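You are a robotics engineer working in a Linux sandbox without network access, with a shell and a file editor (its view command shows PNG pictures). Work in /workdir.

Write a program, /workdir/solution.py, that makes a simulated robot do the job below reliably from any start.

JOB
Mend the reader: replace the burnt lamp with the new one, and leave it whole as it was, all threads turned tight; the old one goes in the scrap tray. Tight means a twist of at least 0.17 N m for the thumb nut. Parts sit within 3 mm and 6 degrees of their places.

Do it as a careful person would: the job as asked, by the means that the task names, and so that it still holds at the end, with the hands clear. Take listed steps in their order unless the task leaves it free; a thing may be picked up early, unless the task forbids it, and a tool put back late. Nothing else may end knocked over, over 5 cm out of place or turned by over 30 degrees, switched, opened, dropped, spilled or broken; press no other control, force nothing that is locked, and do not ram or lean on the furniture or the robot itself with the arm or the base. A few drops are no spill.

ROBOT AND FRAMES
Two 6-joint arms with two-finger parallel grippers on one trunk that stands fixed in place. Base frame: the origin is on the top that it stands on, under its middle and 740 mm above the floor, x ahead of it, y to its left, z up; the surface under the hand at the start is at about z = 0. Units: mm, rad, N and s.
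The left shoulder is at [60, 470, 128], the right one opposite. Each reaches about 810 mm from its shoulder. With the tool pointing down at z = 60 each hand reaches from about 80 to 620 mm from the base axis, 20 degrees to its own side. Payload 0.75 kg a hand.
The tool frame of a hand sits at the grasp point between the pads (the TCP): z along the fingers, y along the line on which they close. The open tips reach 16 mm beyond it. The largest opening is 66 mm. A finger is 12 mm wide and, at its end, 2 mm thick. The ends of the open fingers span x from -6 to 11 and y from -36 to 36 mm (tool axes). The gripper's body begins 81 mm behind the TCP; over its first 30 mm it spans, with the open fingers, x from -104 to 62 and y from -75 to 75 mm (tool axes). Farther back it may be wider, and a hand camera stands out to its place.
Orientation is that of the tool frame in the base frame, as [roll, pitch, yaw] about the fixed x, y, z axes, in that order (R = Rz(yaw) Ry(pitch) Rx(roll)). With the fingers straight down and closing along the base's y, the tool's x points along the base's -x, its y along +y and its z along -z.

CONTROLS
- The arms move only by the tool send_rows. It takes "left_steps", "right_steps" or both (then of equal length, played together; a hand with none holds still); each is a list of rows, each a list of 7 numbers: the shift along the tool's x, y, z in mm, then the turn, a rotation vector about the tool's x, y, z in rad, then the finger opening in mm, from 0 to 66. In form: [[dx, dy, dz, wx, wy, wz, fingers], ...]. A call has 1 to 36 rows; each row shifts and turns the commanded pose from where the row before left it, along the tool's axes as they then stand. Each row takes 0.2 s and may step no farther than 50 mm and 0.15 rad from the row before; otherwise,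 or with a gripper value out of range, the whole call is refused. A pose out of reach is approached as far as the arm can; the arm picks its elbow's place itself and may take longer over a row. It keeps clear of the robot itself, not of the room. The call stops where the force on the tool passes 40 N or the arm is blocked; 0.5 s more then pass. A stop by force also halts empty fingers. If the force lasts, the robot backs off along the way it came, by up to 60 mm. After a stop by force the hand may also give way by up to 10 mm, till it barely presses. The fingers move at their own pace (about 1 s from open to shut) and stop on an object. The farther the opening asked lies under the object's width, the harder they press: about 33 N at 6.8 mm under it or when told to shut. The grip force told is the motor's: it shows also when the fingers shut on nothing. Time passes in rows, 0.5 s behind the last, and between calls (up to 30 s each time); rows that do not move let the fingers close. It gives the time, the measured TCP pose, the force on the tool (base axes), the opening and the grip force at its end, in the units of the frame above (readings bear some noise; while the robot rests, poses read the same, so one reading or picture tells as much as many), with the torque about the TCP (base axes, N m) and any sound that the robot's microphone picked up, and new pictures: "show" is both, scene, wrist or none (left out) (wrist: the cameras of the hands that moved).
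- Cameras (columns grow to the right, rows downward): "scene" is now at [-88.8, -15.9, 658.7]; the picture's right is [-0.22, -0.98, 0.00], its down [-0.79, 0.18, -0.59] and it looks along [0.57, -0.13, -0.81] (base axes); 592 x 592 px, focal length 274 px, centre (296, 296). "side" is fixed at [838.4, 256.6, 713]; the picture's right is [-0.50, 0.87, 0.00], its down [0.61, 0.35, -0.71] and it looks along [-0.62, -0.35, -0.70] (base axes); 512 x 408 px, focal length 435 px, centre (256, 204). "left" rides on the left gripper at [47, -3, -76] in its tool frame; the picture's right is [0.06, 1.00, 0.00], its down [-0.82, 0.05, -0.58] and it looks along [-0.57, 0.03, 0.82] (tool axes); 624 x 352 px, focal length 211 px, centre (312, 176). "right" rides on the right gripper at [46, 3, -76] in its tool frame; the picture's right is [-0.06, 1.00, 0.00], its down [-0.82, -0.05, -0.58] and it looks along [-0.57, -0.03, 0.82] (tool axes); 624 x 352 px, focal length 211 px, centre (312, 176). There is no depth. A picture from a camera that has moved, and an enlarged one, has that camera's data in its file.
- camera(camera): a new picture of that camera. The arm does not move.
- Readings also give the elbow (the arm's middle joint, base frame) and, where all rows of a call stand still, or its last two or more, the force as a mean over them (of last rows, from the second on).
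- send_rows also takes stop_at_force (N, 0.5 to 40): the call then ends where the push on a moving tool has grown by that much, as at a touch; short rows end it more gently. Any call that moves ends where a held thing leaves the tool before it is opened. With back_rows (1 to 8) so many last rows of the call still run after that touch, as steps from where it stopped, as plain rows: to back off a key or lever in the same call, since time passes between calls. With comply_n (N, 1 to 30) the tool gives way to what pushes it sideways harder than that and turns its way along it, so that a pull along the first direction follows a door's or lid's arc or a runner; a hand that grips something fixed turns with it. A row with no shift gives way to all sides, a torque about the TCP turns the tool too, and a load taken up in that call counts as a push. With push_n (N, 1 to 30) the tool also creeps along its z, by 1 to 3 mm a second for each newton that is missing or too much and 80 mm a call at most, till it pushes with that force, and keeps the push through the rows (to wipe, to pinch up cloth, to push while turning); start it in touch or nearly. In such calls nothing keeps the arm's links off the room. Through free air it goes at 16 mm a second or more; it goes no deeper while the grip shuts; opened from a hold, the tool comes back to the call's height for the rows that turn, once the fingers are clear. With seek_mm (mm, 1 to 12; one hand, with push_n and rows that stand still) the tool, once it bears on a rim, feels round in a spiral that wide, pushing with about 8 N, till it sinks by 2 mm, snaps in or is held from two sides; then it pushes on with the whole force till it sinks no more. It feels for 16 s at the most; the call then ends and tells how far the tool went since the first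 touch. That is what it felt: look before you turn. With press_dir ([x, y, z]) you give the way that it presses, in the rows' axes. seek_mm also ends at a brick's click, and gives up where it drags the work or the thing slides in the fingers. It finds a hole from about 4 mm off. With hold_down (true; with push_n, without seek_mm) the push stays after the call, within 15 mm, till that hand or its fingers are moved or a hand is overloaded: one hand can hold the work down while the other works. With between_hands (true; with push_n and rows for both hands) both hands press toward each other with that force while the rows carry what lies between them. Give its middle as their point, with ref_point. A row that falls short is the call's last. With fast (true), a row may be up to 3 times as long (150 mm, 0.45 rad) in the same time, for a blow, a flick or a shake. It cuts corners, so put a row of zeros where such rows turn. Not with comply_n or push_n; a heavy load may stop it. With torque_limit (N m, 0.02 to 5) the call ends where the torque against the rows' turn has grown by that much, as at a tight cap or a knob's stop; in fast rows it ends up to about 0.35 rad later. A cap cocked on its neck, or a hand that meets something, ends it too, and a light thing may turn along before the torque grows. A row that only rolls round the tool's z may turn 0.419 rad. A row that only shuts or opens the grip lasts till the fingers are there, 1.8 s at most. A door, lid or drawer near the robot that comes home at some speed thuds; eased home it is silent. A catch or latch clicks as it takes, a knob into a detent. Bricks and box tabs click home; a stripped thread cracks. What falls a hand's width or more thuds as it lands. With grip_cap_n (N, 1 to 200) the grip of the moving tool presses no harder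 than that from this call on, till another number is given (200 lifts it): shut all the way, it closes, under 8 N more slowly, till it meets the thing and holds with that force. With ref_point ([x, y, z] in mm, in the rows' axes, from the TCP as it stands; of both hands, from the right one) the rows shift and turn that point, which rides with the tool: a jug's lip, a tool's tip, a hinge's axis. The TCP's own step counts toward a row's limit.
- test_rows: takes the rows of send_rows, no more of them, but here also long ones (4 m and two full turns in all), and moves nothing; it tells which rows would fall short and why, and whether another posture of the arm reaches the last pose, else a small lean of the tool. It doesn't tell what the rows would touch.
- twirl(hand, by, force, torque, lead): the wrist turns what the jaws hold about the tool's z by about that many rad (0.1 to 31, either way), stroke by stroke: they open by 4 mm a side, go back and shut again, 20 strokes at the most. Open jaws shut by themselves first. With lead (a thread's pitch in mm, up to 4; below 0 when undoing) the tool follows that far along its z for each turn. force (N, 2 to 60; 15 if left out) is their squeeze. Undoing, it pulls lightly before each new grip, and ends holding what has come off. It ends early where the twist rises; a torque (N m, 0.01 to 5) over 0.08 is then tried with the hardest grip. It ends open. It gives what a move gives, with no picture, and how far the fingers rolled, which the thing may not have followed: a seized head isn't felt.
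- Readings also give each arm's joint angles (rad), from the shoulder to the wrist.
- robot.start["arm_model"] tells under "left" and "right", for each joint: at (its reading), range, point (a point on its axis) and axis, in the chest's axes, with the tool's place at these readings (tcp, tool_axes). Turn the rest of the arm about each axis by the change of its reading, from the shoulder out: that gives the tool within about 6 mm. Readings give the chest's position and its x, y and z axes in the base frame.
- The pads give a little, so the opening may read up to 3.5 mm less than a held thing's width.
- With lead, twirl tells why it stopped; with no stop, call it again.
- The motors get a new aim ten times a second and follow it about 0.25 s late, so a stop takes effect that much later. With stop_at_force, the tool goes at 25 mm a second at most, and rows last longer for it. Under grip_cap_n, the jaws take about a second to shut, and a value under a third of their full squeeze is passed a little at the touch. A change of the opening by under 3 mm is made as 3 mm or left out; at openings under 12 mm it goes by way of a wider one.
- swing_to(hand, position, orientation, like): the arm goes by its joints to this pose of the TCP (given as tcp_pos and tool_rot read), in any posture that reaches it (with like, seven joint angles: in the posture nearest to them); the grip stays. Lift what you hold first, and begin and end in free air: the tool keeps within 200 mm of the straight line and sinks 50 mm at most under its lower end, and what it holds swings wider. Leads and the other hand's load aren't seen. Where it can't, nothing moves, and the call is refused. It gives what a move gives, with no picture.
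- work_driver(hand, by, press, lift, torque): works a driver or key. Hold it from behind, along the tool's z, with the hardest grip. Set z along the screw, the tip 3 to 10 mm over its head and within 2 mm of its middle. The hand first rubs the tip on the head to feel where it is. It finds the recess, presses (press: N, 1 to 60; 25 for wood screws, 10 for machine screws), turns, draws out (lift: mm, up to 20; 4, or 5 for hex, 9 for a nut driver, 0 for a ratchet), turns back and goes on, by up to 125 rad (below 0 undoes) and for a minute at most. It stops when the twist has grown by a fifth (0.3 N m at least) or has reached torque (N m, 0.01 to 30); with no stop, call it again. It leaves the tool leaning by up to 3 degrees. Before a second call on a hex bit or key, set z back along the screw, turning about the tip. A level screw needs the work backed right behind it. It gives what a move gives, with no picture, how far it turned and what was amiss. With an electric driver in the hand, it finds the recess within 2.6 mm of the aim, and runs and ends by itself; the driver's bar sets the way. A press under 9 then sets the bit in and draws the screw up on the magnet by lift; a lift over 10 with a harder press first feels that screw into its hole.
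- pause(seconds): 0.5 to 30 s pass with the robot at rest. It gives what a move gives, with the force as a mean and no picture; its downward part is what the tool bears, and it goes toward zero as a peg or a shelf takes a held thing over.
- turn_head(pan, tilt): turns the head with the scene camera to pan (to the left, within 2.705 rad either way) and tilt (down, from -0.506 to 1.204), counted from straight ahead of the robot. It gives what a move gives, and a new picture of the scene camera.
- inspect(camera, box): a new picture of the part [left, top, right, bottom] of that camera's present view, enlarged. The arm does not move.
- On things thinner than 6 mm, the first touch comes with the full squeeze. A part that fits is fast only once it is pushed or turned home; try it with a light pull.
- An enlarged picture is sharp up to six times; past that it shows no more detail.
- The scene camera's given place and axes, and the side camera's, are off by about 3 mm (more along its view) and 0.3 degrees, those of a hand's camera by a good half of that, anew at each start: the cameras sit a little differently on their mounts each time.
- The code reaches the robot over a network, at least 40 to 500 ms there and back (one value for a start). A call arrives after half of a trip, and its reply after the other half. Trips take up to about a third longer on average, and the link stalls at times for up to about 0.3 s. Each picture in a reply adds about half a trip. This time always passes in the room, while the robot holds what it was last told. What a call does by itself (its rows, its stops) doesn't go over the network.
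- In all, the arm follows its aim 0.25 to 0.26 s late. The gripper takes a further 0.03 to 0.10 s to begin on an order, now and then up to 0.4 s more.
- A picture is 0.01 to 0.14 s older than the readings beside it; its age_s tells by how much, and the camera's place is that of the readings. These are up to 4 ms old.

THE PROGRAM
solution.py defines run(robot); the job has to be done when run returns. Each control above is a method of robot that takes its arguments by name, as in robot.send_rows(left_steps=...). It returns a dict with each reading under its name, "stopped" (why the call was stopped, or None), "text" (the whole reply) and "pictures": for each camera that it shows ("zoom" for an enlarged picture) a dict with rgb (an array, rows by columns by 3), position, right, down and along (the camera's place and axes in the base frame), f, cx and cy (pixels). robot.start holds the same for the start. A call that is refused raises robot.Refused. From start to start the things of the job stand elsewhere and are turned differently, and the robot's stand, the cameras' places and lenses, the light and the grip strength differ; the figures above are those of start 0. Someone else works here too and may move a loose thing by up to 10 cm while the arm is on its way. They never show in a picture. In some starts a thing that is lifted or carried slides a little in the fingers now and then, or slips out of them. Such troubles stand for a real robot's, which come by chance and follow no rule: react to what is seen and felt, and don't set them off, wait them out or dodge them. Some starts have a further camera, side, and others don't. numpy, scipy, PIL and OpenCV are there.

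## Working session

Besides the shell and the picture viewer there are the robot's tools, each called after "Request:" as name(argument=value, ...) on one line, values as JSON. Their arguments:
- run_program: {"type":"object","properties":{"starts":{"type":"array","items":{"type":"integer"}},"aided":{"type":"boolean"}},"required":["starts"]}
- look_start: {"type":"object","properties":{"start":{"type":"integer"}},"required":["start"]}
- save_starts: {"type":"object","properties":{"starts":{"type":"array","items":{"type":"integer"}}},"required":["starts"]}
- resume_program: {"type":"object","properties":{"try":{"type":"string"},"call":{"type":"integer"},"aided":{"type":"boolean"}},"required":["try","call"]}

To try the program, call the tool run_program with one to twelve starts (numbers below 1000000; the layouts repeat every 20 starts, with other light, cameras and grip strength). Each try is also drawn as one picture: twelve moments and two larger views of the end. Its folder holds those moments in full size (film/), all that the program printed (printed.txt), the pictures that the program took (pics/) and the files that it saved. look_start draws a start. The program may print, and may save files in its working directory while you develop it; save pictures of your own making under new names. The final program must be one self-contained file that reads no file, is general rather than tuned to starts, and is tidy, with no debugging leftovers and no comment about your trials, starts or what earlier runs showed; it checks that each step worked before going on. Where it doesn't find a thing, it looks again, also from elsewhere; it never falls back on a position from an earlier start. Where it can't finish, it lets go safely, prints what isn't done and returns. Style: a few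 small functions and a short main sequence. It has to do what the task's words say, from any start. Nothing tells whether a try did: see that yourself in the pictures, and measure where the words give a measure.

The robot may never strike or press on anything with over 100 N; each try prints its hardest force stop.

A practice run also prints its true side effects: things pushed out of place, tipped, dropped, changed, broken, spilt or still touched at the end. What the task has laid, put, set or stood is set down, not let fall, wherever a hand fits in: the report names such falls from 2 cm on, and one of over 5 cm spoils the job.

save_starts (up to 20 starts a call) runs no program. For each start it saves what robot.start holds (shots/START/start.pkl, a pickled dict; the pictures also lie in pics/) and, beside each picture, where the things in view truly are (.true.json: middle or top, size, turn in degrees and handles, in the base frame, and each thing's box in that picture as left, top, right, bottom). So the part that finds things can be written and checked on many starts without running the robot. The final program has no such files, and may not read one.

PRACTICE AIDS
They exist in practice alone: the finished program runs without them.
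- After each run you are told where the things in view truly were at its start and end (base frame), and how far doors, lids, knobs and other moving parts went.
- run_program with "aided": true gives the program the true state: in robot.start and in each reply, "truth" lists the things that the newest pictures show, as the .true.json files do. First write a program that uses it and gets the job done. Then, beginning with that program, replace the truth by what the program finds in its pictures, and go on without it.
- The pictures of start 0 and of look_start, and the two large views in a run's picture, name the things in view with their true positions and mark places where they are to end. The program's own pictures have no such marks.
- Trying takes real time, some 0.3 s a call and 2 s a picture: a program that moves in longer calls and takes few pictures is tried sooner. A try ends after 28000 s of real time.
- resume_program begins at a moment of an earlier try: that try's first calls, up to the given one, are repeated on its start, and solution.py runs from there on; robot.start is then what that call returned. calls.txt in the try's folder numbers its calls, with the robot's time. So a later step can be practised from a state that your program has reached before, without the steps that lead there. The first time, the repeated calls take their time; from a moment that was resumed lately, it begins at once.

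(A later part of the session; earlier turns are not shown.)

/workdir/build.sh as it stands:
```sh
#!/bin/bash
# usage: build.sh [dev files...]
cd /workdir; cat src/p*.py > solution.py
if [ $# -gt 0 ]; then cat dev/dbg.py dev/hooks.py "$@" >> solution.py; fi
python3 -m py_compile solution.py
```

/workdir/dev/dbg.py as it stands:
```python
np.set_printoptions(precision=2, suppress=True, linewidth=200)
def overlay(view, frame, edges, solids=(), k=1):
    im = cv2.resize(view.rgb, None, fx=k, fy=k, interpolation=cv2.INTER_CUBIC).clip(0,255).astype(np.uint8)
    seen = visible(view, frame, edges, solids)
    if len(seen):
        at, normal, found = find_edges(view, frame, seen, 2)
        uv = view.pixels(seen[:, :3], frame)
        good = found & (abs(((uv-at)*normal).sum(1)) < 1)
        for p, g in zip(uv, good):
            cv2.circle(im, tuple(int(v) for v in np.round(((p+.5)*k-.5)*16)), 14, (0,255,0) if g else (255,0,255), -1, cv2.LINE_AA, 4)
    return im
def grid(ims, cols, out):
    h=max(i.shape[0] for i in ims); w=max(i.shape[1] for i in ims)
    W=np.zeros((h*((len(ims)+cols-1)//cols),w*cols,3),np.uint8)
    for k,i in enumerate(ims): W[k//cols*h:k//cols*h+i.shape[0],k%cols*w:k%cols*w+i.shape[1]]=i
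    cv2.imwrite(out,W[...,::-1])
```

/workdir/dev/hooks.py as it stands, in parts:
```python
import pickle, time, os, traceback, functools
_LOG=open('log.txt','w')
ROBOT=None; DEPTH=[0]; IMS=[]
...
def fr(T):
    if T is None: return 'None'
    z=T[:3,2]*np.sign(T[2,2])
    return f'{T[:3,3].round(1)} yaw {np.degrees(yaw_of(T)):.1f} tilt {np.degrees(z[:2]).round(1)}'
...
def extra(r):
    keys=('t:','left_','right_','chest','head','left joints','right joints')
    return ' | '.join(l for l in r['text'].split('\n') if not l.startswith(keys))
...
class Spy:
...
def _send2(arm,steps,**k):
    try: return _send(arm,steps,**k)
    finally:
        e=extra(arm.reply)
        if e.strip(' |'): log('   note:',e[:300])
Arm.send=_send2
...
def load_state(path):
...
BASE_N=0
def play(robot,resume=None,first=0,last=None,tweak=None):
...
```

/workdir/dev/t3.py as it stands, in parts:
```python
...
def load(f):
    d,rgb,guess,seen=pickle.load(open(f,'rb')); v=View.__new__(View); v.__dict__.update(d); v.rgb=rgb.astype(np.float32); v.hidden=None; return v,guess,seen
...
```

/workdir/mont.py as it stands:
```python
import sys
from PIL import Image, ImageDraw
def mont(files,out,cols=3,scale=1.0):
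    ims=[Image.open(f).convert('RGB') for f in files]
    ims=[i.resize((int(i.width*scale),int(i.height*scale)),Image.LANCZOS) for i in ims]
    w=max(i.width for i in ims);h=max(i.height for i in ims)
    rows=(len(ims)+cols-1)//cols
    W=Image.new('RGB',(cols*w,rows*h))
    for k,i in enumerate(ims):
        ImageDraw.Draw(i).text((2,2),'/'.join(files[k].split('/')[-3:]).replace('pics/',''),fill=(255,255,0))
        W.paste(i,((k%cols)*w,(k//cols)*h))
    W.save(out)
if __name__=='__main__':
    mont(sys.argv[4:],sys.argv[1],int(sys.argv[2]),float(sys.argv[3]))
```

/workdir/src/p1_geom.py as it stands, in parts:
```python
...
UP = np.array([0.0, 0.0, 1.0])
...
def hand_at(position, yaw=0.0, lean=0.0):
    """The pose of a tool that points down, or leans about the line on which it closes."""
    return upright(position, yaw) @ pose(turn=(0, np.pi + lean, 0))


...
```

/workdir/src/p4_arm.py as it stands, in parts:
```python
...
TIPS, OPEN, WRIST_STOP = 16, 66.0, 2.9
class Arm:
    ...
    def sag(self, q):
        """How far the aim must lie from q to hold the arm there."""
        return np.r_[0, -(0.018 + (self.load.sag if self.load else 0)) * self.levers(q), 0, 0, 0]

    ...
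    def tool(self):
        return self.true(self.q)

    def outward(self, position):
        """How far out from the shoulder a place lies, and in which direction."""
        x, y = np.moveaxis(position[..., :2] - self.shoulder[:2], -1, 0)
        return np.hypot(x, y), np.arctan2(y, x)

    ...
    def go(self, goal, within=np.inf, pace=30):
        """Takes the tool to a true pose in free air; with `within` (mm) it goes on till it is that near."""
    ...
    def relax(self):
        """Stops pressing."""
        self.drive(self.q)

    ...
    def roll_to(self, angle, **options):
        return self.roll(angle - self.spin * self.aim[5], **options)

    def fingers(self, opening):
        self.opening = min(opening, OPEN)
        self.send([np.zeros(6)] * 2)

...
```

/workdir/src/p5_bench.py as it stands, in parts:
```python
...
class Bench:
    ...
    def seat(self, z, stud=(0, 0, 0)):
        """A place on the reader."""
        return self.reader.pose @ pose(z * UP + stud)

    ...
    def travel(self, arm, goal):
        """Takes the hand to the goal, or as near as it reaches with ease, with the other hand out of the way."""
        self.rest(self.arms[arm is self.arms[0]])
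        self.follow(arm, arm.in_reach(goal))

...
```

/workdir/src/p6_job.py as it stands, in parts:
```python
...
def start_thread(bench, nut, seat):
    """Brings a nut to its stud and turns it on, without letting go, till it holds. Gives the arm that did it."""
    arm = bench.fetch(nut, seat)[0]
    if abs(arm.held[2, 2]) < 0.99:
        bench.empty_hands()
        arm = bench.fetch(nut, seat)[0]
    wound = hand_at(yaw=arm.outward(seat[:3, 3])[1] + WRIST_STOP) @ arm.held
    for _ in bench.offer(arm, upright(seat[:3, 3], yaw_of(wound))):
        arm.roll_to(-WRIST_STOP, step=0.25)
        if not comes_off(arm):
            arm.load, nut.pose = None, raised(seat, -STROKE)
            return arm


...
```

```bash
cd /workdir; for s in 25 29; do echo == $s; grep -v "fit share" runs/026_start$s/log.txt | grep -B14 "Traceback" | cut -c1-220; done; echo == 32; cat runs/026_start32/log.txt | head -5; echo == 27;  grep -v "fit share" runs/026_start27/log.txt | grep -B26 "Traceback" | cut -c1-250; echo == 20;  grep -v "fit share" runs/026_start20/log.txt | grep -B26 "Traceback" | cut -c1-250
```

```text
== 25
[118]  go left [280.1 218.6 141.7] yaw -64.7 tilt [0.1 0.2] None calls 1 miss [ 0.4  1.  -1.7] [ 0.1 -0.2 -0.5] t=227.7
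[119]  go left [280.1 218.6  65.8] yaw -64.7 tilt [0.1 0.2] None calls 1 miss [-0.2 -0.6 -0.6] [-0.   0.3 -0.3] t=229.5
[120]  go left [280.1 218.6  34.8] yaw -64.7 tilt [0.1 0.2] 3 calls 1 miss [-0.1 -0.1 -0.6] [ 0.1  0.2 -0.3] t=231.5
[129]  t=245.9 lowered -0.8 calls 9 left [280.5 217.8  19.9] yaw -64.4 tilt [-0.1  0.6] F [-0.2, 0.7, 18.0] T [0.36, 0.3, 0.09] w 23.7 33.2 
[132]  go left [281.  217.1  38.4] yaw -64.3 tilt [-0.2  0.8] None calls 1 miss [ 0.2  0.5 -0.1] [ 0.2 -0.1 -0.2] t=250.2
[133]  go left [280.8 216.6  73.5] yaw -64.0 tilt [-0.1  0.9] None calls 1 miss [ 0.4 -0.3 -0.4] [-0.1 -0.   0.1] t=251.8
[134]  look thumb nut 1 [280.3 218.9   0.2] yaw 0.4 tilt [0. 0.] TRUE [280.0, 221.0, 8.0] yaw 62.0 tilt 0 est-true [ 0.3 -2.1 -0.3]
[134] STATE 2 t 251.8
[134] ===== 2 take off the thumb nut 2
[136] go left [280.5 216.6 136. ] yaw -64.1 tilt [-0.1  0.9] None calls 1 miss [ 0.1 -0.1 -0.3] [-0.  -0.1  0.1] t=254.9
[137] go left [327.4   0.1 136. ] yaw -60.4 tilt [-0.  0.] None calls 1 miss [ 1.2 -0.5 -0.7] [-0.1  0.1  0.3] t=257.7
[138] go left [327.4   0.1 124. ] yaw -60.4 tilt [-0.  0.] 1.5 calls 1 miss [0.2 0.5 0.1] [ 0.2 -0.2 -0. ] t=259.1
[139] go left [327.4   0.1 107.5] yaw -60.4 tilt [-0.  0.] 1.5 calls 1 miss [ 0.5 -0.1  0.3] [-0.  -0.1 -0.3] t=260.5
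[142]  !! go Failed('the left arm fell short of [327.   0. 107.]')
[142] Traceback (most recent call last):
== 29
[117]  go left [279.7 270.4 140.4] yaw -62.5 tilt [ 0.2 -0.1] None calls 1 miss [ 0.2  0.2 -0. ] [-0.1  0.1 -0.1] t=224.3
[118]  go left [279.7 270.4  65.4] yaw -62.5 tilt [ 0.2 -0.1] None calls 1 miss [ 1.5 -1.1 -0.1] [-0.2 -0.1 -0.3] t=226.1
[119]  go left [279.7 270.4  34.4] yaw -62.5 tilt [ 0.2 -0.1] 3 calls 1 miss [ 0.6 -0.   0.3] [-0.1 -0.2 -0.2] t=228.2
[127]  t=241.3 lowered -0.4 calls 8 left [279.4 270.5  20.1] yaw -62.5 tilt [ 0.4 -0.3] F [-2.5, 2.6, 18.8] T [0.17, 0.23, 0.02] w 23.8 32.7 
[130]  go left [278.7 269.8  38.4] yaw -62.5 tilt [ 0.6 -0. ] None calls 1 miss [ 0.9  0.3 -0.5] [ 0.2 -0.1 -0.2] t=245.4
[131]  go left [277.8 269.5  73.9] yaw -62.3 tilt [0.7 0.2] None calls 1 miss [-1.   1.1 -0.7] [-0.1 -0.1 -0.1] t=247.1
[132]  look thumb nut 1 [279.3 270.3   0.4] yaw -0.1 tilt [0. 0.] TRUE [281.0, 274.0, 8.0] yaw 62.0 tilt 0 est-true [-1.7 -3.7 -0.1]
[132] STATE 2 t 247.1
[132] ===== 2 take off the thumb nut 2
[134] go left [279.1 268.4 136. ] yaw -62.2 tilt [0.7 0.1] None calls 1 miss [ 0.1  0.3 -1.6] [ 0.1 -0.1  0.2] t=250.1
[135] go left [323.9  48.5 136. ] yaw -57.9 tilt [-0.  0.] None calls 1 miss [-0.3 -1.7 -0.6] [ 0.3  0.1 -0. ] t=252.8
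[136] go left [323.9  48.5 124. ] yaw -57.9 tilt [-0.  0.] 1.5 calls 1 miss [ 1.  -0.2  0.8] [ 0.2  0.2 -0.2] t=254.3
[137] go left [323.9  48.5 107.5] yaw -57.9 tilt [-0.  0.] 1.5 calls 1 miss [-0.3 -1.4 -0.1] [-0.   0.  -0.3] t=255.7
[140]  !! go Failed('the left arm fell short of [324.  48. 108.]')
[140] Traceback (most recent call last):
== 32
[0] ===== 0 find the things
[0] > seek_from_above _ leaflet 
[0]  !! seek_from_above Failed('the left arm has no clear way to [300. 390. 240.]')
[0] Traceback (most recent call last):
  File "solution.py", line 1266, in play
== 27
[386]  go left [380.  310.1  63.3] yaw -29.7 tilt [ 0.2 -0. ] 3 calls 1 miss [-0.7 -0.1 -0.8] [ 0.1  0.3 -0.1] t=720.6
[395]  t=734.8 lowered 0.1 calls 9 left [379.8 310.2  49.4] yaw -29.7 tilt [ 0.1 -0. ] F [-2.2, 1.4, 17.0] T [0.24, 0.24, -0.03] w 49.3 32.9 
[398]  go left [380.2 310.6  67.7] yaw -29.8 tilt [-0.  -0.2] None calls 1 miss [ 2.1 -0.9  3.5] [-0.2 -0.6 -0. ] t=738.9
[399]  go left [378.1 311.5  99.2] yaw -29.8 tilt [ 0.5 -0.3] None calls 1 miss [ 1.6 -0.7  2.1] [-0.  0.  0.] t=740.5
[400]  look cover [380.1 309.9   0.5] yaw 30.0 tilt [0. 0.] TRUE [375.0, 313.0, 23.0] yaw -60.0 tilt 0 est-true [ 5.1 -3.1  0.5]
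[400] STATE 6 t 740.5
[400] ===== 6 take off the diffuser
[400] > fetch _ diffuser [240. 290.   0.] yaw -0.0 tilt [0. 0.] 
[400]  > pick _ left diffuser [240. 290.   0.] yaw -0.0 tilt [0. 0.] 0.26 
[402]   go left [376.7 311.9 149. ] yaw -29.8 tilt [ 0.6 -0.4] None calls 1 miss [ 0.3  0.2 -0.2] [-0.1 -0.2 -0.1] t=743.3
[403]   go left [284.   46.9 149. ] yaw -90.1 tilt [0. 0.] None calls 1 miss [1.1 1.  3.2] [-0.  -0.3 -0.2] t=746.9
[404]   go left [284.   46.9 149. ] yaw -90.1 tilt [0. 0.] None calls 1 miss [0.4 0.4 0.3] [-0.2 -0.4 -0.1] t=748.3
[405]   look diffuser [283.8  47.2  70.3] yaw -0.1 tilt [0. 0.] TRUE [280.0, 50.0, 76.0] yaw -90.0 tilt 0 est-true [ 3.8 -2.8  0.3]
[406]   go left [283.8  47.2 106.3] yaw -90.1 tilt [0. 0.] 1.5 calls 1 miss [0.4 0.1 2.1] [-0.2 -0.1  0.2] t=750.1
[407]   look diffuser [283.9  47.4  70.4] yaw -0.1 tilt [0. 0.] TRUE [280.0, 50.0, 76.0] yaw -90.0 tilt 0 est-true [ 3.9 -2.6  0.4]
[408]   go left [283.9  47.4  89.4] yaw -90.1 tilt [0. 0.] 1 calls 1 miss [ 0.1 -0.1  1.1] [-0.3 -0.  -0.1] t=751.6
[409]   t=753.3 grip left [283.7  46.7  88.1] yaw -90.0 tilt [0.1 0. ] F [-1.7, 1.2, 5.2] T [0.01, 0.14, 0.02] w 54.7 33.5 
[410]   go left [283.7  46.7 124.7] yaw -90.0 tilt [0.1 0. ] None calls 1 miss [ 0.5 -0.7  1.6] [-0.  -0.1  0. ] t=756.1
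[410] > put_down _ left [240. 290.   0.] yaw 75.0 tilt [0. 0.] 
[411]  go left [283.2  47.4 139. ] yaw -90.0 tilt [ 0.1 -0. ] None calls 1 miss [-0.7  0.8  1.6] [0. 0. 0.] t=757.6
[412]  go left [240.5 289.6 139. ] yaw -14.9 tilt [0.  0.1] None calls 1 miss [-0.4  0.2 -1.4] [0.4 0.1 0.4] t=761.6
[413]  go left [240.5 289.6  62.7] yaw -14.9 tilt [0.  0.1] None calls 1 miss [-0.2 -0.4  0.2] [ 0.  -0.3  0.1] t=763.3
[414]  go left [240.5 289.6  31.7] yaw -14.9 tilt [0.  0.1] 3 calls 1 miss [1.3 0.1 1.1] [-0.1 -0.2  0.2] t=765.3
[424]      note: stops so far: 1, the hardest at 41 N | stopped in row 8 (left hand): the force on the tool passed its limit at 41 N (the readings are from after the stop); the commanded pose is now the measured one
[424]   !! lower Failed('the left arm was stopped: stopped in row 8 (left hand): the force on the tool passed its limit at 41 N (the readings are from after the stop); the commanded pose is now the measured one')
[424]  !! put_down Failed('the left arm was stopped: stopped in row 8 (left hand): the force on the tool passed its limit at 41 N (the readings are from after the stop); the commanded pose is now the measured one')
[424] Traceback (most recent call last):
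== 20
[350]  go left [300.  399.6  95. ] yaw -15.2 tilt [0.1 0.1] None calls 1 miss [-0.8  1.8 -0.4] [-0.  -0.   0.5] t=679.8
[351]  go left [300.  399.6  64. ] yaw -15.2 tilt [0.1 0.1] 3 calls 1 miss [-0.8  1.2 -1.5] [0.1 0.2 0. ] t=681.9
[360]  t=697.4 lowered 0.7 calls 9 left [300.  398.6  50.7] yaw -15.1 tilt [-0.3  0. ] F [-6.1, 0.6, 21.4] T [0.06, 0.25, 0.07] w 49.4 32.5 
[363]  go left [300.1 398.2  68.7] yaw -15.1 tilt [-0.4  0.2] None calls 1 miss [ 2.4 -0.7  2. ] [-0.  -0.3  0.2] t=701.8
[364]  go left [297.7 399.  101.7] yaw -15.4 tilt [-0.1  0.1] None calls 1 miss [ 2.4 -0.7  1.7] [-0.2 -0.3  0.1] t=703.5
[365]  look cover [300.4 399.2   1.1] yaw 45.1 tilt [0. 0.] TRUE [303.0, 402.0, 23.0] yaw -45.0 tilt 0 est-true [-2.6 -2.8  1.1]
[365] STATE 6 t 703.5
[365] ===== 6 take off the diffuser
[365] > fetch _ diffuser [190. 240.   0.] yaw -0.0 tilt [0. 0.] 
[365]  > pick _ left diffuser [190. 240.   0.] yaw -0.0 tilt [0. 0.] 0.26 
[367]   go left [295.7 399.6 149. ] yaw -15.5 tilt [ 0.1 -0.1] None calls 1 miss [ 0.3 -0.5 -0.3] [-0.2  0.1  0.3] t=706.7
[368]   go left [326.9  96.4 149. ] yaw -90.0 tilt [-0.  0.] None calls 1 miss [0.5 0.3 0.2] [ 0.1 -0.  -0.1] t=710.8
[369]   look diffuser [326.7  96.8  70.4] yaw 0.0 tilt [0. 0.] TRUE [330.0, 100.0, 76.0] yaw -90.0 tilt 0 est-true [-3.3 -3.2  0.4]
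[370]   go left [326.7  96.8 149.4] yaw -75.0 tilt [-0.  0.] None calls 1 miss [ 0.   1.1 -1.2] [0.1 0.  0.5] t=713.1
[372]   go left [326.7  96.8 106.4] yaw -75.0 tilt [-0.  0.] 1.5 calls 2 miss [-0.2 -0.2  1.1] [-0.2  0.  -0.1] t=716.2
[373]   look diffuser [326.8  97.   70.5] yaw 0.0 tilt [0. 0.] TRUE [330.0, 100.0, 76.0] yaw -90.0 tilt 0 est-true [-3.2 -3.   0.5]
[374]   go left [326.8  97.   89.5] yaw -75.0 tilt [-0.  0.] 1 calls 1 miss [0.  0.1 1.1] [-0.3 -0.2 -0.1] t=718.0
[375]   t=719.8 grip left [326.4  97.5  85.7] yaw -75.2 tilt [ 0.2 -0.2] F [2.0, -1.9, 5.6] T [0.18, 0.13, 0.11] w 53.5 33.1 
[376]   go left [326.4  97.5 122.2] yaw -75.2 tilt [ 0.2 -0.2] None calls 1 miss [0.6 0.4 6.5] [-0.5 -0.5  0.1] t=722.6
[376] > put_down _ left [190. 240.   0.] yaw 15.0 tilt [0. 0.] 
[377]  go left [325.9  97.2 139.7] yaw -75.2 tilt [ 0.8 -0.6] None calls 1 miss [-0.4 -0.1  3.2] [-0.3 -0.1  0.1] t=724.3
[378]  go left [189.5 240.4 139.7] yaw -60.2 tilt [ 0.3 -0.1] None calls 1 miss [-0.4 -0.5  0.9] [ 0.5  0.  -0.1] t=726.9
[379]  go left [189.5 240.4  60.2] yaw -60.2 tilt [ 0.3 -0.1] None calls 1 miss [-0.2 -1.4  0.7] [-0.1  0.2  0.1] t=728.8
[380]  go left [189.5 240.4  29.2] yaw -60.2 tilt [ 0.3 -0.1] 3 calls 1 miss [ 0.1  0.1 -0.2] [0.1 0.2 0.4] t=730.9
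[383]  t=736.3 lowered 12.5 calls 3 left [189.6 240.7  27.7] yaw -60.1 tilt [ 0.3 -0.1] F [-3.3, 6.0, 20.8] T [0.3, -0.11, 0.16] w 53.5 32.7 
[383]  !! put_down Failed('something is in the way of the diffuser')
[383] Traceback (most recent call last):
```

```bash
cd /workdir; sed -n 138,143p runs/026_start25/calls.txt | cut -c1-600; echo; sed -n 414,425p runs/026_start27/calls.txt | cut -c1-300; echo; grep -v "fit share" runs/026_start22/log.txt | grep -B16 -A22 "Traceback" | cut -c1-200; python3 - <<'EOF'
import pickle
s=pickle.load(open('/workdir/shots/12/start.pkl','rb'))
print({k:v for k,v in s.items() if 'tcp' in k or 'rot' in k})
EOF
```

```text
138 259.1 s send_rows
139 260.5 s send_rows
140 261.5 s send_rows
141 263.8 s send_rows
142 265.4 s send_rows

414 765.3 s send_rows
415 766.9 s send_rows
416 768.3 s send_rows
417 769.6 s send_rows
418 771.2 s send_rows
419 772.8 s send_rows
420 774.4 s send_rows
421 776.2 s send_rows
422 778.1 s send_rows
423 780.1 s send_rows
424 782.2 s send_rows

[439]  go right [ 376.4 -145.4   68.7] yaw 23.2 tilt [-0.1 -0. ] None calls 1 miss [ 1.3  0.7 -1.7] [-0.2  0.1  0.2] t=827.3
[440]  go right [ 376.4 -145.4   37.7] yaw 23.2 tilt [-0.1 -0. ] 3 calls 1 miss [-0.4  0.7  0.7] [ 0.2  0.1 -0.1] t=829.3
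[448]  t=842.0 lowered -0.1 calls 8 right [ 377.5 -144.7   23.6] yaw 23.2 tilt [-0.3 -0.2] F [-1.2, -0.3, 12.3] T [-0.38, 0.11, 0.03] w 54.7 33.1 
[451]  go right [ 376.8 -144.    41.8] yaw 23.2 tilt [-0.1 -0.3] None calls 1 miss [-0.4 -0.8 -0.1] [-0.1 -0.  -0. ] t=846.2
[452]  go right [ 377.1 -143.1   76.9] yaw 23.3 tilt [-0.  -0.4] None calls 1 miss [ 0.  -0.3  0.9] [ 0.  -0.   0.1] t=847.8
[453]  look burnt lamp [ 377.2 -144.8    4.1] yaw -66.7 tilt [0. 0.] TRUE [380.0, -149.0, 10.0] yaw -157.0 tilt 0 est-true [-2.8  4.2  0.1]
[453] STATE 8 t 847.8
[453] ===== 8 put in the new lamp
[453] > fetch _ new lamp [276.9   3.7  58. ] yaw 0.2 tilt [0. 0.] 0.52 
[453]  > pick _ left new lamp [276.9   3.7  58. ] yaw 0.2 tilt [0. 0.] 0.52 
[455]   go right [ 377.1 -142.9  240. ] yaw 23.2 tilt [ 0.  -0.4] None calls 1 miss [ 1.3  1.  -6.7] [-0.6  0.5  0.1] t=851.5
[456]   go right [ 300.  -390.1  240. ] yaw 18.4 tilt [-0. -0.] None calls 1 miss [-2.4  1.2 -1.4] [-0.   0.2 -0.1] t=854.5
[457]   go right [ 300.  -390.1  240. ] yaw 18.4 tilt [-0. -0.] None calls 1 miss [-1.4  0.6 -1.4] [-0.2  0.1  0. ] t=855.9
[457]    !! go Failed('the left arm does not reach [342.  56. 240.]')
[457]   !! pick Failed('the left arm does not reach [342.  56. 240.]')
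[457]  !! fetch Failed('the left arm does not reach [342.  56. 240.]')
[457] Traceback (most recent call last):
  File "solution.py", line 1266, in play
    log('=====',k,text); attempt(bench,action,*args); save_state(bench,k+1)
                         ~~~~~~~^^^^^^^^^^^^^^^^^^^^
  File "solution.py", line 1120, in attempt
    return action(*args)
  File "solution.py", line 978, in install
    self.put_on(*self.fetch(thing, self.seat(thing.level), period))
                 ~~~~~~~~~~^^^^^^^^^^^^^^^^^^^^^^^^^^^^^^^^^^^^^^^
  File "solution.py", line 1171, in g
    try: r=f(*a,**k)
           ~^^^^^^^^
  File "solution.py", line 971, in fetch
    return arm, self.pick(arm, thing, goal, period)
                ~~~~~~~~~^^^^^^^^^^^^^^^^^^^^^^^^^^
  File "solution.py", line 1171, in g
    try: r=f(*a,**k)
           ~^^^^^^^^
  File "solution.py", line 898, in pick
    self.travel(arm, raised(thing.pose @ self.choose_grasp(arm, thing, goal, period)[0], 60))
    ~~~~~~~~~~~^^^^^^^^^^^^^^^^^^^^^^^^^^^^^^^^^^^^^^^^^^^^^^^^^^^^^^^^^^^^^^^^^^^^^^^^^^^^^^
  File "solution.py", line 754, in travel
    self.follow(arm, arm.in_reach(goal))
{'left_tcp_pos': [298.7, 191.3, 290.3], 'left_tool_rot': [3.126, -0.012, 3.138], 'right_tcp_pos': [338.4, -95.9, 253.3], 'right_tool_rot': [-3.122, -0.014, -3.133]}
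```

View /workdir/runs/026_start25/film.png

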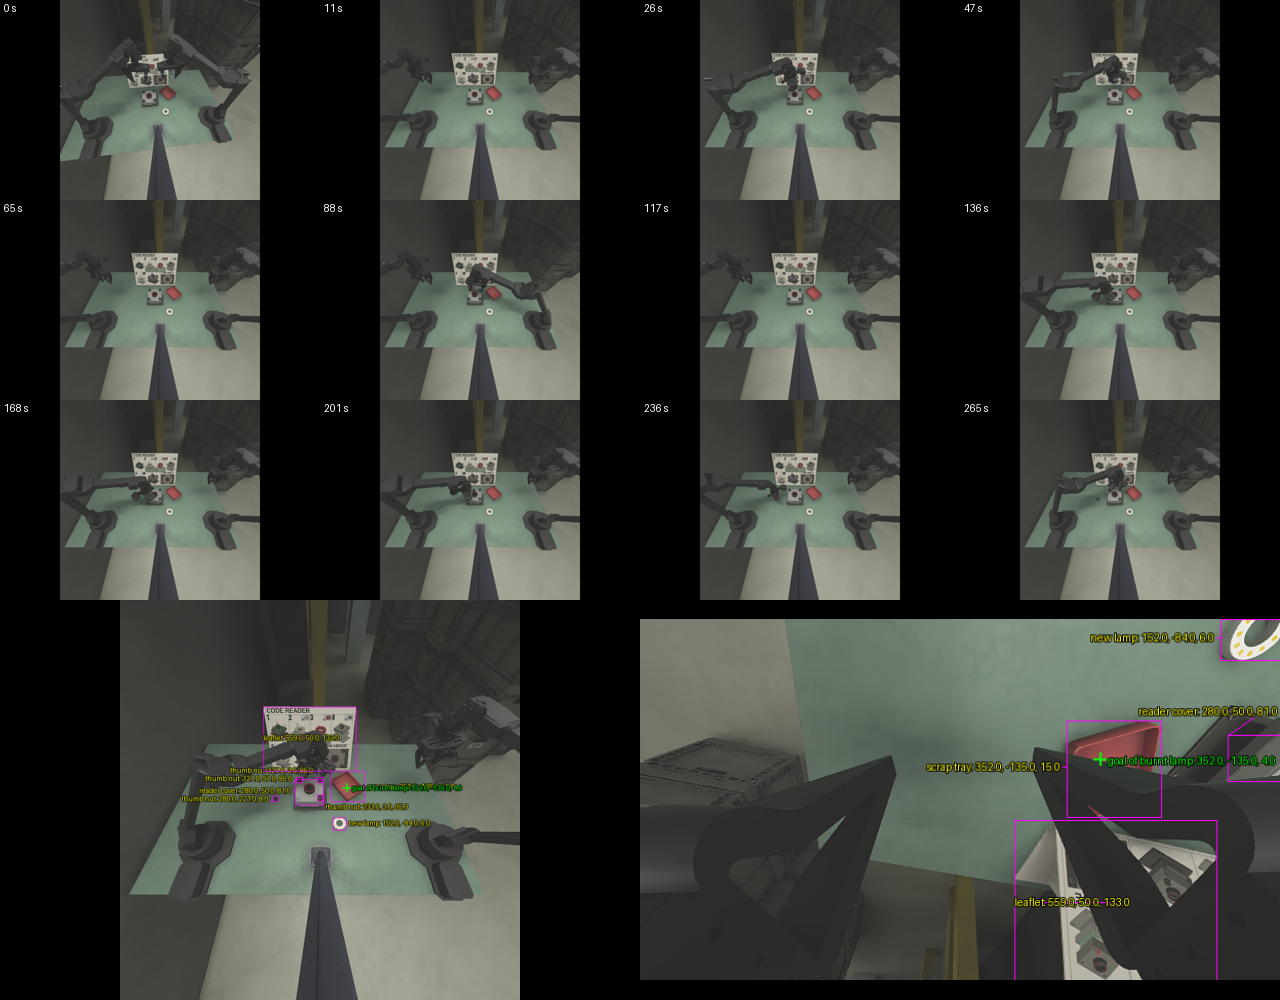

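```bash
cd /workdir; python3 - <<'EOF'
def sub(path, a, b, n=1):
    s=open(path).read()
    assert s.count(a)>=1, (path,a)
    s=s.replace(a,b) if n==0 else s.replace(a,b,n)
    open(path,'w').write(s)
sub('dev/hooks.py',"        e=extra(arm.reply)\n","""        e=extra(arm.reply); r=arm.reply; h=arm.side
        print(f"[{ROBOT._n-1+BASE_N}] t={r['t']} {h} rows {len(steps)} tool {fr(arm.tool)} q {np.array2string(arm.q,precision=3)} aim-q {((arm.aim-arm.q-arm.sag(arm.q))*1000).round(1)} F {r[h+'_force']} tw {arm.twist} w {arm.width} {r[h+'_gripper_force']} stic {(arm.stiction*1000).round(1)}",file=_TR); _TR.flush()
""")
sub('dev/hooks.py',"_LOG=open('log.txt','w')","_LOG=open('log.txt','w'); _TR=open('trace.txt','w')")
sub('src/p6_job.py',"hand_at(yaw=arm.outward(seat[:3, 3])[1] + WRIST_STOP)","hand_at(UP, arm.outward(seat[:3, 3])[1] + WRIST_STOP)")
EOF
cat > dev/r.py <<'EOF'
def run(robot):
    b=play(robot,'/workdir/runs/026_start25/state_2.pkl',2,3)
    print(robot.test_rows(left_steps=[[0,0,0,0,0,0,30]])['text'][:300])
EOF
./build.sh dev/r.py
```

```text
(no output)
```

Request:
resume_program(try="026_start25", call=134)

```text
start 25: the program ran to its end; ended at 378 s after 66 calls; force stops 0; side effects: none; picture: runs/027_start25/film.png
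truly, at the start (base frame, mm): new lamp middle [152.0, -84.0, 6.0], turned 115.0 degrees; reader cover middle [280.0, 50.0, 81.0], turned -90.0 degrees; thumb nut middle [233.0, 97.0, 95.0], turned -90.0 degrees; thumb nut middle [327.0, 97.0, 95.0], turned -90.0 degrees; thumb nut middle [233.0, 3.0, 95.0], turned -90.0 degrees; thumb nut middle [327.0, 3.0, 95.0], turned -90.0 degrees; scrap top [352.0, -135.0, 4.0], turned 33.0 degrees; scrap tray middle [352.0, -135.0, 15.0], turned 33.0 degrees; leaflet middle [559.0, 50.0, 133.0], turned -90.0 degrees
truly, at the end (base frame, mm): new lamp middle [152.0, -84.0, 6.0], turned 115.0 degrees; reader cover middle [280.0, 50.0, 81.0], turned -90.0 degrees; thumb nut middle [280.0, 221.0, 8.0], turned 62.0 degrees; thumb nut middle [327.0, 97.0, 95.0], turned -90.0 degrees; thumb nut middle [233.0, 3.0, 95.0], turned -90.0 degrees; thumb nut middle [340.0, 222.0, 8.0], turned 75.0 degrees; scrap top [352.0, -135.0, 4.0], turned 33.0 degrees; leaflet middle [559.0, 50.0, 133.0], turned -90.0 degrees; scrap tray middle [352.0, -135.0, 15.0], turned 33.0 degrees
every row is in reach
```

```bash
cd /workdir; head -12 runs/027_start25/trace.txt | cut -c1-260
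```

```text
[135] t=253.1 left rows 2 tool [280.4 216.6  74.2] yaw -64.1 tilt [-0.1  0.9] q [ 0.871  0.023  2.082  0.     0.971 -0.276] aim-q [-1.  -8.  -8.1 -1.3  1.1  5.6] F [-0.9, -0.1, -3.6] tw -0.03 w 37.8 0.1 stic [5.5 9.4 8.3 1.3 2.4 5.6]
[136] t=254.9 left rows 6 tool [279.8 217.2 136.2] yaw -64.2 tilt [0.  0.9] q [ 0.871 -0.067  1.962  0.     1.182 -0.276] aim-q [ 0.4 -7.6 -9.8 -2.1  0.7  8.2] F [0.5, -0.1, -5.1] tw -0.07 w 37.8 0.1 stic [5.5 9.4 8.3 1.3 2.4 5.6]
[137] t=257.7 left rows 11 tool [326.   -0.1 136.5] yaw -60.5 tilt [0.  0.2] q [ 1.072  0.67   0.867 -0.008  1.553 -0.007] aim-q [  3.8  14.3 -16.1  -3.5   7.1   6.9] F [-5.8, 13.2, -3.7] tw -0.1 w 37.8 0.0 stic [5.5 9.1 8.6 1.4 2.2 6. ]
[138] t=259.1 left rows 4 tool [326.9  -0.2 124.2] yaw -60.2 tilt [-0.1 -0. ] q [ 1.072  0.673  0.901 -0.012  1.517 -0.002] aim-q [-6.9 10.4  9.5 -0.5 -2.7  1.8] F [1.2, -1.4, 2.7] tw -0.09 w 37.8 0.2 stic [5.3 9.9 9.7 1.7 2.9 6.1]
[139] t=260.8 left rows 4 tool [327.2  -0.  105.3] yaw -60.1 tilt [ 0.1 -0.3] q [ 1.071  0.682  0.948 -0.011  1.467 -0.001] aim-q [ -6.    4.1  12.6   1.7  -5.3 -10.1] F [2.0, -5.0, 2.9] tw 0.1 w 37.8 0.1 stic [ 5.5 10.   9.7  1.5  2.9  5.5]
[140] t=261.8 left rows 2 tool [327.    0.2 104.3] yaw -60.1 tilt [ 0.1 -0.3] q [ 1.071  0.681  0.953 -0.011  1.463 -0.001] aim-q [-6.   6.8  6.8  1.6 -1.  -8.9] F [2.4, -3.7, 2.4] tw 0.11 w 37.8 0.0 stic [ 5.6  9.1 10.1  1.6  3.   6.2]
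[141] t=264.0 left rows 8 tool [327.    0.4 104.4] yaw 134.5 tilt [ 0.4 -0.2] q [ 1.069  0.679  0.957 -0.006  1.46  -2.89 ] aim-q [ -4.    9.    3.3  -2.9   1.8 -10.3] F [0.5, -3.5, 2.6] tw 0.07 w 34.9 0.0 stic [ 5.6  9.1 10.1  1.6  3.   6.2]
[142] t=265.4 left rows 4 tool [327.3  -1.2 107.7] yaw 134.4 tilt [-0.1 -0. ] q [ 1.072  0.68   0.945 -0.012  1.466 -2.888] aim-q [  3.6 -14.   -0.3  -0.1  -1.8   5.8] F [3.6, -3.3, -3.2] tw -0.06 w 34.9 0.1 stic [ 5.6  9.1 10.1  1.6  3.   6.2]
[143] t=266.8 left rows 2 tool [328.2  -1.7 108. ] yaw 134.4 tilt [-0.3  0.2] q [ 1.072  0.679  0.946 -0.013  1.461 -2.888] aim-q [  4.7 -11.4  -4.4   0.9   4.9   6.2] F [8.4, -13.6, 2.0] tw -0.07 w 23.0 33.0 stic [5.3 9.8 8.6 1.3 2.3 6.1]
[144] t=270.4 left rows 15 tool [327.3  -2.1 108.7] yaw 105.1 tilt [-0.3  0.4] q [ 1.073  0.676  0.949 -0.011  1.458  2.883] aim-q [ 3.8 -8.2 -7.4 -1.4  7.8 16.7] F [6.5, -10.0, -0.1] tw -0.11 w 23.0 33.2 stic [5.3 9.8 8.6 1.3 2.3 6.1]
[145] t=271.6 left rows 2 tool [327.   -1.6 108.9] yaw 105.7 tilt [-0.2  0.3] q [ 1.073  0.675  0.949 -0.011  1.46   2.893] aim-q [ 3.7 -7.9 -7.6 -1.3  5.1  6.6] F [1.3, -0.4, -2.9] tw -0.13 w 36.2 0.0 stic [5.3 9.8 8.6 1.3 2.3 6.1]
[146] t=275.2 left rows 15 tool [327.8  -2.8 110.2] yaw 134.5 tilt [-0.5  0.6] q [ 1.073  0.674  0.946 -0.012  1.456 -2.885] aim-q [  3.5  -6.9  -4.8  -0.    9.1 -14.6] F [6.2, -13.3, 1.8] tw 0.09 w 36.2 0.1 stic [5.3 9.8 8.6 1.3 2.3 6.1]
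```

```bash
cd /workdir; cat > solution.py <<'EOF'
def run(robot):
    s=robot.start
    print({k:v for k,v in s.items() if k.startswith('left')}, s['stopped'], s['text'][:200])
EOF
ls runs/026_start25
```

```text
calls.txt
film
film.png
fit_0005.jpg
fit_0005.pkl
fit_0009.jpg
fit_0009.pkl
fit_0031.jpg
fit_0031.pkl
fit_0063.jpg
fit_0063.pkl
fit_0066.jpg
fit_0066.pkl
fit_0134.jpg
fit_0134.pkl
log.txt
pics
printed.txt
solution.py
state_1.pkl
state_2.pkl
```

Request:
resume_program(try="026_start25", call=142)

```text
start 25: the program ran to its end; ended at 265 s after 0 calls; force stops 0; side effects: cr nut3 is still touched; picture: runs/028_start25/film.png
truly, at the start (base frame, mm): new lamp middle [152.0, -84.0, 6.0], turned 115.0 degrees; reader cover middle [280.0, 50.0, 81.0], turned -90.0 degrees; thumb nut middle [233.0, 97.0, 95.0], turned -90.0 degrees; thumb nut middle [327.0, 97.0, 95.0], turned -90.0 degrees; thumb nut middle [233.0, 3.0, 95.0], turned -90.0 degrees; thumb nut middle [327.0, 3.0, 95.0], turned -90.0 degrees; scrap top [352.0, -135.0, 4.0], turned 33.0 degrees; scrap tray middle [352.0, -135.0, 15.0], turned 33.0 degrees; leaflet middle [559.0, 50.0, 133.0], turned -90.0 degrees
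truly, at the end (base frame, mm): new lamp middle [152.0, -84.0, 6.0], turned 115.0 degrees; reader cover middle [280.0, 50.0, 81.0], turned -90.0 degrees; thumb nut middle [280.0, 221.0, 8.0], turned 62.0 degrees; thumb nut middle [327.0, 97.0, 95.0], turned -90.0 degrees; thumb nut middle [233.0, 3.0, 95.0], turned -90.0 degrees; thumb nut middle [327.0, 3.0, 95.0], turned -89.0 degrees; scrap top [352.0, -135.0, 4.0], turned 33.0 degrees; scrap tray middle [352.0, -135.0, 15.0], turned 33.0 degrees; leaflet middle [559.0, 50.0, 133.0], turned -90.0 degrees
{'left_tcp_pos': [348.8, -3.8, 106.7], 'left_tool_rot': [3.137, -0.105, -0.707], 'left_force': [14.2, -13.7, -10.4], 'left_mean force': [16.17, -15.55, -8.68], 'left_ft_torque': [-0.46, -0.46, 0.45], 'left_grip_width': 35.4, 'left_gripper_force': 0.9, 'left_joint angles': [1.035, 0.681, 0.0, 0.951, -0.03, 1.407, -2.812], 'left_elbow': [179.9, 267.9, 323.9], "left joints allow a turn about the tool's z of": [0.175, -5.76]} None t: 265.4
left_tcp_pos: [348.8, -3.8, 106.7]
left_tool_rot: [3.137, -0.105, -0.707]
left_force: [14.2, -13.7, -10.4]
left_mean force: [16.17, -15.55, -8.68]
left_ft_torque: [-0.46, -0.46, 0.45]
left_gr
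```

Request:
resume_program(try="026_start25", call=141)

```text
start 25: the program ran to its end; ended at 264 s after 0 calls; force stops 0; side effects: cr nut3 is still touched; picture: runs/029_start25/film.png
truly, at the start (base frame, mm): new lamp middle [152.0, -84.0, 6.0], turned 115.0 degrees; reader cover middle [280.0, 50.0, 81.0], turned -90.0 degrees; thumb nut middle [233.0, 97.0, 95.0], turned -90.0 degrees; thumb nut middle [327.0, 97.0, 95.0], turned -90.0 degrees; thumb nut middle [233.0, 3.0, 95.0], turned -90.0 degrees; thumb nut middle [327.0, 3.0, 95.0], turned -90.0 degrees; scrap top [352.0, -135.0, 4.0], turned 33.0 degrees; scrap tray middle [352.0, -135.0, 15.0], turned 33.0 degrees; leaflet middle [559.0, 50.0, 133.0], turned -90.0 degrees
truly, at the end (base frame, mm): new lamp middle [152.0, -84.0, 6.0], turned 115.0 degrees; reader cover middle [280.0, 50.0, 81.0], turned -90.0 degrees; thumb nut middle [280.0, 221.0, 8.0], turned 62.0 degrees; thumb nut middle [327.0, 97.0, 95.0], turned -90.0 degrees; thumb nut middle [233.0, 3.0, 95.0], turned -90.0 degrees; thumb nut middle [327.0, 3.0, 95.0], turned -89.0 degrees; scrap top [352.0, -135.0, 4.0], turned 33.0 degrees; scrap tray middle [352.0, -135.0, 15.0], turned 33.0 degrees; leaflet middle [559.0, 50.0, 133.0], turned -90.0 degrees
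{'left_tcp_pos': [349.5, -4.9, 106.6], 'left_tool_rot': [-3.141, -0.11, -0.759], 'left_force': [9.5, -7.6, -7.7], 'left_ft_torque': [-0.1, -0.37, 0.77], 'left_grip_width': 35.5, 'left_gripper_force': 0.4, 'left_joint angles': [1.035, 0.682, 0.0, 0.949, -0.031, 1.403, -2.864], 'left_elbow': [179.8, 268.1, 322.9], "left joints allow a turn about the tool's z of": [0.0, -5.934]} None t: 263.8
left_tcp_pos: [349.5, -4.9, 106.6]
left_tool_rot: [-3.141, -0.11, -0.759]
left_force: [9.5, -7.6, -7.7]
left_ft_torque: [-0.1, -0.37, 0.77]
left_grip_width: 35.5
left_gripper_force: 0.4
left_
```

```bash
cd /workdir; cat > solution.py <<'EOF'
def run(robot):
    robot.camera(camera='left')
    robot.inspect(camera='scene',box=[240,180,380,320])
    print(robot.start['arm_model']['left']['range'] if 'arm_model' in robot.start else '')
EOF
python3 -c "
import pickle
for k in (4,5,9):
    s=pickle.load(open(f'/workdir/shots/{k}/start.pkl','rb')); print(s['arm_model']['left']['range'])"
```

```text
[[-3.05433, 3.05433], [-1.81514, 1.22173], [0.0, 0.0], [0.03491, 3.10669], [-3.05433, 3.05433], [-1.8326, 2.19911], [-3.05433, 3.05433]]
[[-3.05433, 3.05433], [-1.81514, 1.22173], [0.0, 0.0], [0.03491, 3.10669], [-3.05433, 3.05433], [-1.8326, 2.19911], [-3.05433, 3.05433]]
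[[-3.05433, 3.05433], [-1.81514, 1.22173], [0.0, 0.0], [0.03491, 3.10669], [-3.05433, 3.05433], [-1.8326, 2.19911], [-3.05433, 3.05433]]
```

Request:
resume_program(try="026_start25", call=141)

```text
start 25: the program ran to its end; ended at 264 s after 2 calls; force stops 0; side effects: cr nut3 is still touched; picture: runs/030_start25/film.png
truly, at the start (base frame, mm): new lamp middle [152.0, -84.0, 6.0], turned 115.0 degrees; reader cover middle [280.0, 50.0, 81.0], turned -90.0 degrees; thumb nut middle [233.0, 97.0, 95.0], turned -90.0 degrees; thumb nut middle [327.0, 97.0, 95.0], turned -90.0 degrees; thumb nut middle [233.0, 3.0, 95.0], turned -90.0 degrees; thumb nut middle [327.0, 3.0, 95.0], turned -90.0 degrees; scrap top [352.0, -135.0, 4.0], turned 33.0 degrees; scrap tray middle [352.0, -135.0, 15.0], turned 33.0 degrees; leaflet middle [559.0, 50.0, 133.0], turned -90.0 degrees
truly, at the end (base frame, mm): new lamp middle [152.0, -84.0, 6.0], turned 115.0 degrees; reader cover middle [280.0, 50.0, 81.0], turned -90.0 degrees; thumb nut middle [280.0, 221.0, 8.0], turned 62.0 degrees; thumb nut middle [327.0, 97.0, 95.0], turned -90.0 degrees; thumb nut middle [233.0, 3.0, 95.0], turned -90.0 degrees; thumb nut middle [327.0, 3.0, 95.0], turned -89.0 degrees; scrap top [352.0, -135.0, 4.0], turned 33.0 degrees; scrap tray middle [352.0, -135.0, 15.0], turned 33.0 degrees; leaflet middle [559.0, 50.0, 133.0], turned -90.0 degrees
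[[-3.05433, 3.05433], [-1.81514, 1.22173], [0.0, 0.0], [0.03491, 3.10669], [-3.05433, 3.05433], [-1.8326, 2.19911], [-3.05433, 3.05433]]
```

```bash
cd /workdir; ls runs/030_start25/pics | head; python3 mont.py /tmp/m.png 2 1 runs/030_start25/pics/*left.png runs/030_start25/pics/*zoom*.png
```

```text
176_left.json
176_left.png
177_zoom.json
177_zoom.png
```

View /tmp/m.png

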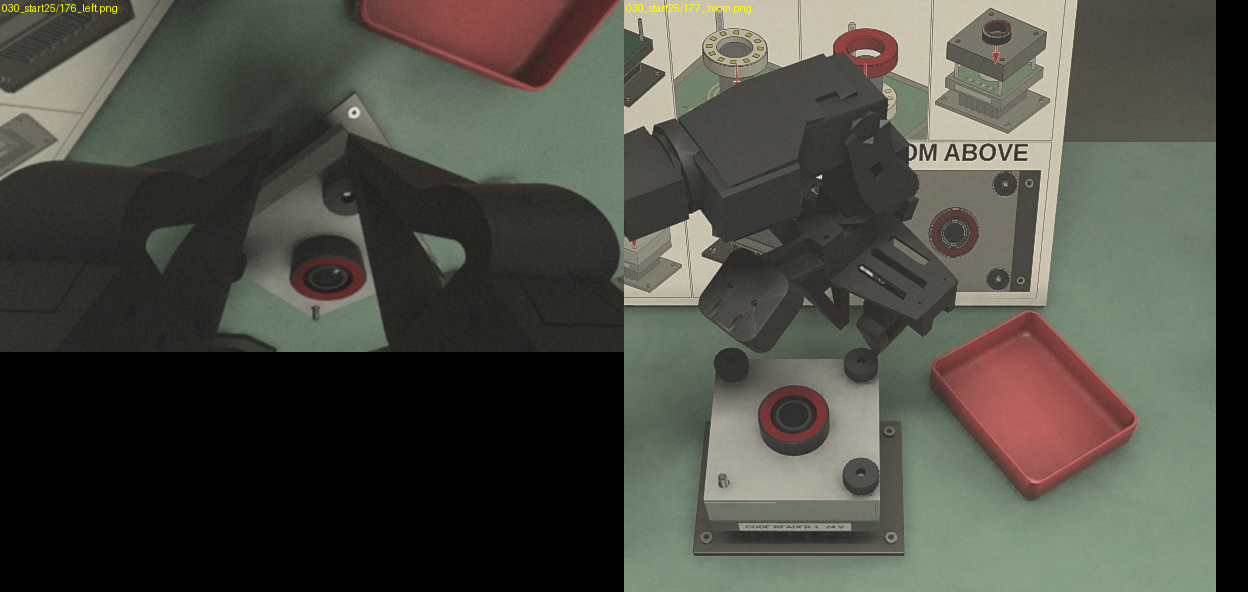

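```bash
cd /workdir; cat > dev/r.py <<'EOF'
def run(robot):
    global ROBOT
    ROBOT=robot=Spy(robot)
    b=load_state('/workdir/runs/026_start25/state_2.pkl')
    arm=b.arms[0]; rng=np.random.default_rng(0)
    for nut in (b.nuts[1],b.nuts[3]):
      p=nut.position+50*UP; h=arm.outward(p)[1]
      b.travel(arm,hand_at(p+20*UP,h))
      for mode in (0,1):
        for k in range(5):
            arm.go(hand_at(p+np.r_[rng.normal(0,5,2),17],h))
            arm.go(hand_at(p,h),1.3); a=arm.tool[:3,3].copy(); out=[]
            if mode: arm.relax()
            out.append(arm.tool[:3,3]-a)
            arm.fingers(0); out.append(arm.tool[:3,3]-a)
            arm.fingers(44); out.append(arm.tool[:3,3]-a)
            for r in (-1.45,-2.9): arm.roll_to(r); out.append(arm.tool[:3,3]-a)
            arm.roll_to(2.9); out.append(arm.tool[:3,3]-a)
            print(mode,' '.join(str(o.round(1)) for o in out),file=open('exp.txt','a'))
EOF
./build.sh dev/r.py
```

```text
(no output)
```

Request:
resume_program(try="026_start25", call=134)

```text
start 25: the program ran to its end; ended at 652 s after 162 calls; force stops 0; side effects: none; picture: runs/031_start25/film.png
truly, at the start (base frame, mm): new lamp middle [152.0, -84.0, 6.0], turned 115.0 degrees; reader cover middle [280.0, 50.0, 81.0], turned -90.0 degrees; thumb nut middle [233.0, 97.0, 95.0], turned -90.0 degrees; thumb nut middle [327.0, 97.0, 95.0], turned -90.0 degrees; thumb nut middle [233.0, 3.0, 95.0], turned -90.0 degrees; thumb nut middle [327.0, 3.0, 95.0], turned -90.0 degrees; scrap top [352.0, -135.0, 4.0], turned 33.0 degrees; scrap tray middle [352.0, -135.0, 15.0], turned 33.0 degrees; leaflet middle [559.0, 50.0, 133.0], turned -90.0 degrees
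truly, at the end (base frame, mm): new lamp middle [152.0, -84.0, 6.0], turned 115.0 degrees; reader cover middle [280.0, 50.0, 81.0], turned -90.0 degrees; thumb nut middle [280.0, 221.0, 8.0], turned 62.0 degrees; thumb nut middle [327.0, 97.0, 95.0], turned -90.0 degrees; thumb nut middle [233.0, 3.0, 95.0], turned -90.0 degrees; thumb nut middle [327.0, 3.0, 95.0], turned -90.0 degrees; scrap top [352.0, -135.0, 4.0], turned 33.0 degrees; scrap tray middle [352.0, -135.0, 15.0], turned 33.0 degrees; leaflet middle [559.0, 50.0, 133.0], turned -90.0 degrees
```

```bash
cd /workdir; cat runs/031_start25/exp.txt
```

```text
0 [0. 0. 0.] [ 0.2 -0.1  0.5] [ 1.7 -0.7  1.2] [ 1.4 -0.2  1.6] [ 1.8 -0.1  2.5] [ 2.3 -0.9  2.6]
0 [0. 0. 0.] [-0.2  0.   0.2] [-0.3  0.   0.4] [-0.9 -0.2 -0.2] [-1.2  0.7 -0.3] [-1.5 -0.3  0.4]
0 [0. 0. 0.] [-0.1 -0.8 -0. ] [ 0.2 -0.7 -0. ] [ 0.9 -0.6 -0.1] [ 1.4 -1.5 -0.1] [ 0.5  0.1 -0.8]
0 [0. 0. 0.] [-0.5  0.8  0.1] [-1.   0.1  0.3] [-0.4  0.7  0.4] [-0.5  1.   0.1] [-0.3 -0.   0.6]
0 [0. 0. 0.] [0.3 0.3 0.1] [-0.   1.6 -0.7] [-0.2  2.   0.1] [1.  1.  0.4] [0.6 1.1 1.1]
1 [ 0.5 -0.7 -1.3] [ 0.5 -0.1 -1.2] [ 0.3 -0.3  0.7] [0.1 0.1 0.8] [-0.3 -0.1  0.1] [-0.2  0.1  0.5]
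1 [-0.2  0.4  0. ] [ 0.4  0.2 -0. ] [ 0.4  0.1 -0. ] [-0.1  1.1 -0.3] [ 0.7  0.  -0.4] [-0.5  0.6 -2. ]
1 [-1.2  0.7 -1.8] [-1.  -0.1 -1.7] [-0.5 -0.1 -1.2] [-0.9  0.6 -0.9] [ 0.3 -1.  -0.9] [-0.2 -0.3 -0.5]
1 [ 0.1  1.  -1. ] [ 0.2  0.5 -0.7] [-0.7  1.   0.4] [-0.1 -0.2  1.1] [-0.2 -0.5 -0.2] [-0.9  0.9 -0.9]
1 [ 0.   0.2 -0. ] [-1.   0.6 -0.1] [ 0.1 -0.4 -2.2] [-1.2  1.1 -1.1] [-0.4 -0.3 -0.3] [ 0.  -0.6 -0.2]
0 [0. 0. 0.] [ 0.3  0.1 -0.3] [ 0.9  0.4 -2. ] [ 0.7  1.1 -2.2] [ 0.4  1.3 -2.2] [ 0.7  1.4 -2.4]
0 [0. 0. 0.] [-0.6  0.1 -3.1] [-0.2  0.7 -4.1] [-0.2  1.4 -4. ] [-0.1  0.8 -4.1] [-0.   1.4 -5. ]
0 [0. 0. 0.] [-1.1 -0.3 -3. ] [-1.6 -0.5 -3.4] [-0.6  0.7 -3.5] [-0.9 -0.1 -3.6] [-1.2 -0.  -4. ]
0 [0. 0. 0.] [0.3 0.5 0.3] [0.6 0.4 0.5] [1.2 0.8 0.5] [1.6 1.5 0.6] [1.7 1.6 1. ]
0 [0. 0. 0.] [ 0.6  0.7 -2.3] [ 1.2  0.6 -2.7] [ 1.2  0.3 -3. ] [ 0.9  0.2 -3.1] [ 0.7  0.7 -3.6]
1 [-0.2  0.7 -0.1] [ 0.1 -0.5 -0. ] [-0.1 -0.1  0.1] [ 0.6 -0.8  0.1] [ 0.8 -0.4  0.3] [ 0.  -0.2  0.6]
1 [ 0.2  0.  -0.1] [ 0.1  0.  -0.2] [ 0.1  0.  -0.2] [ 0.7 -0.1 -0. ] [ 0.3 -0.2 -0. ] [-0.   0.5 -0.1]
1 [ 0.1 -0.2 -0.1] [ 0.1 -0.2 -0.1] [ 0.1 -0.1 -0.1] [ 0.3 -0.9 -0.1] [ 0.6 -1.2 -0.4] [ 0.  -0.8 -0.4]
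1 [ 0.1 -0.2 -0.1] [ 0.1 -0.1 -0.2] [ 0.1 -0.1 -0.2] [ 0.2  0.3 -0.2] [-0.1  0.1 -0.1] [-0.4 -0.8 -0.6]
1 [-0.   0.5 -0.1] [-0.1  0.6 -0.2] [-0.2  0.9 -0.1] [-0.4  0.3 -0.6] [ 0.8 -0.8 -0.9] [-0.3 -0.1 -0.8]
```

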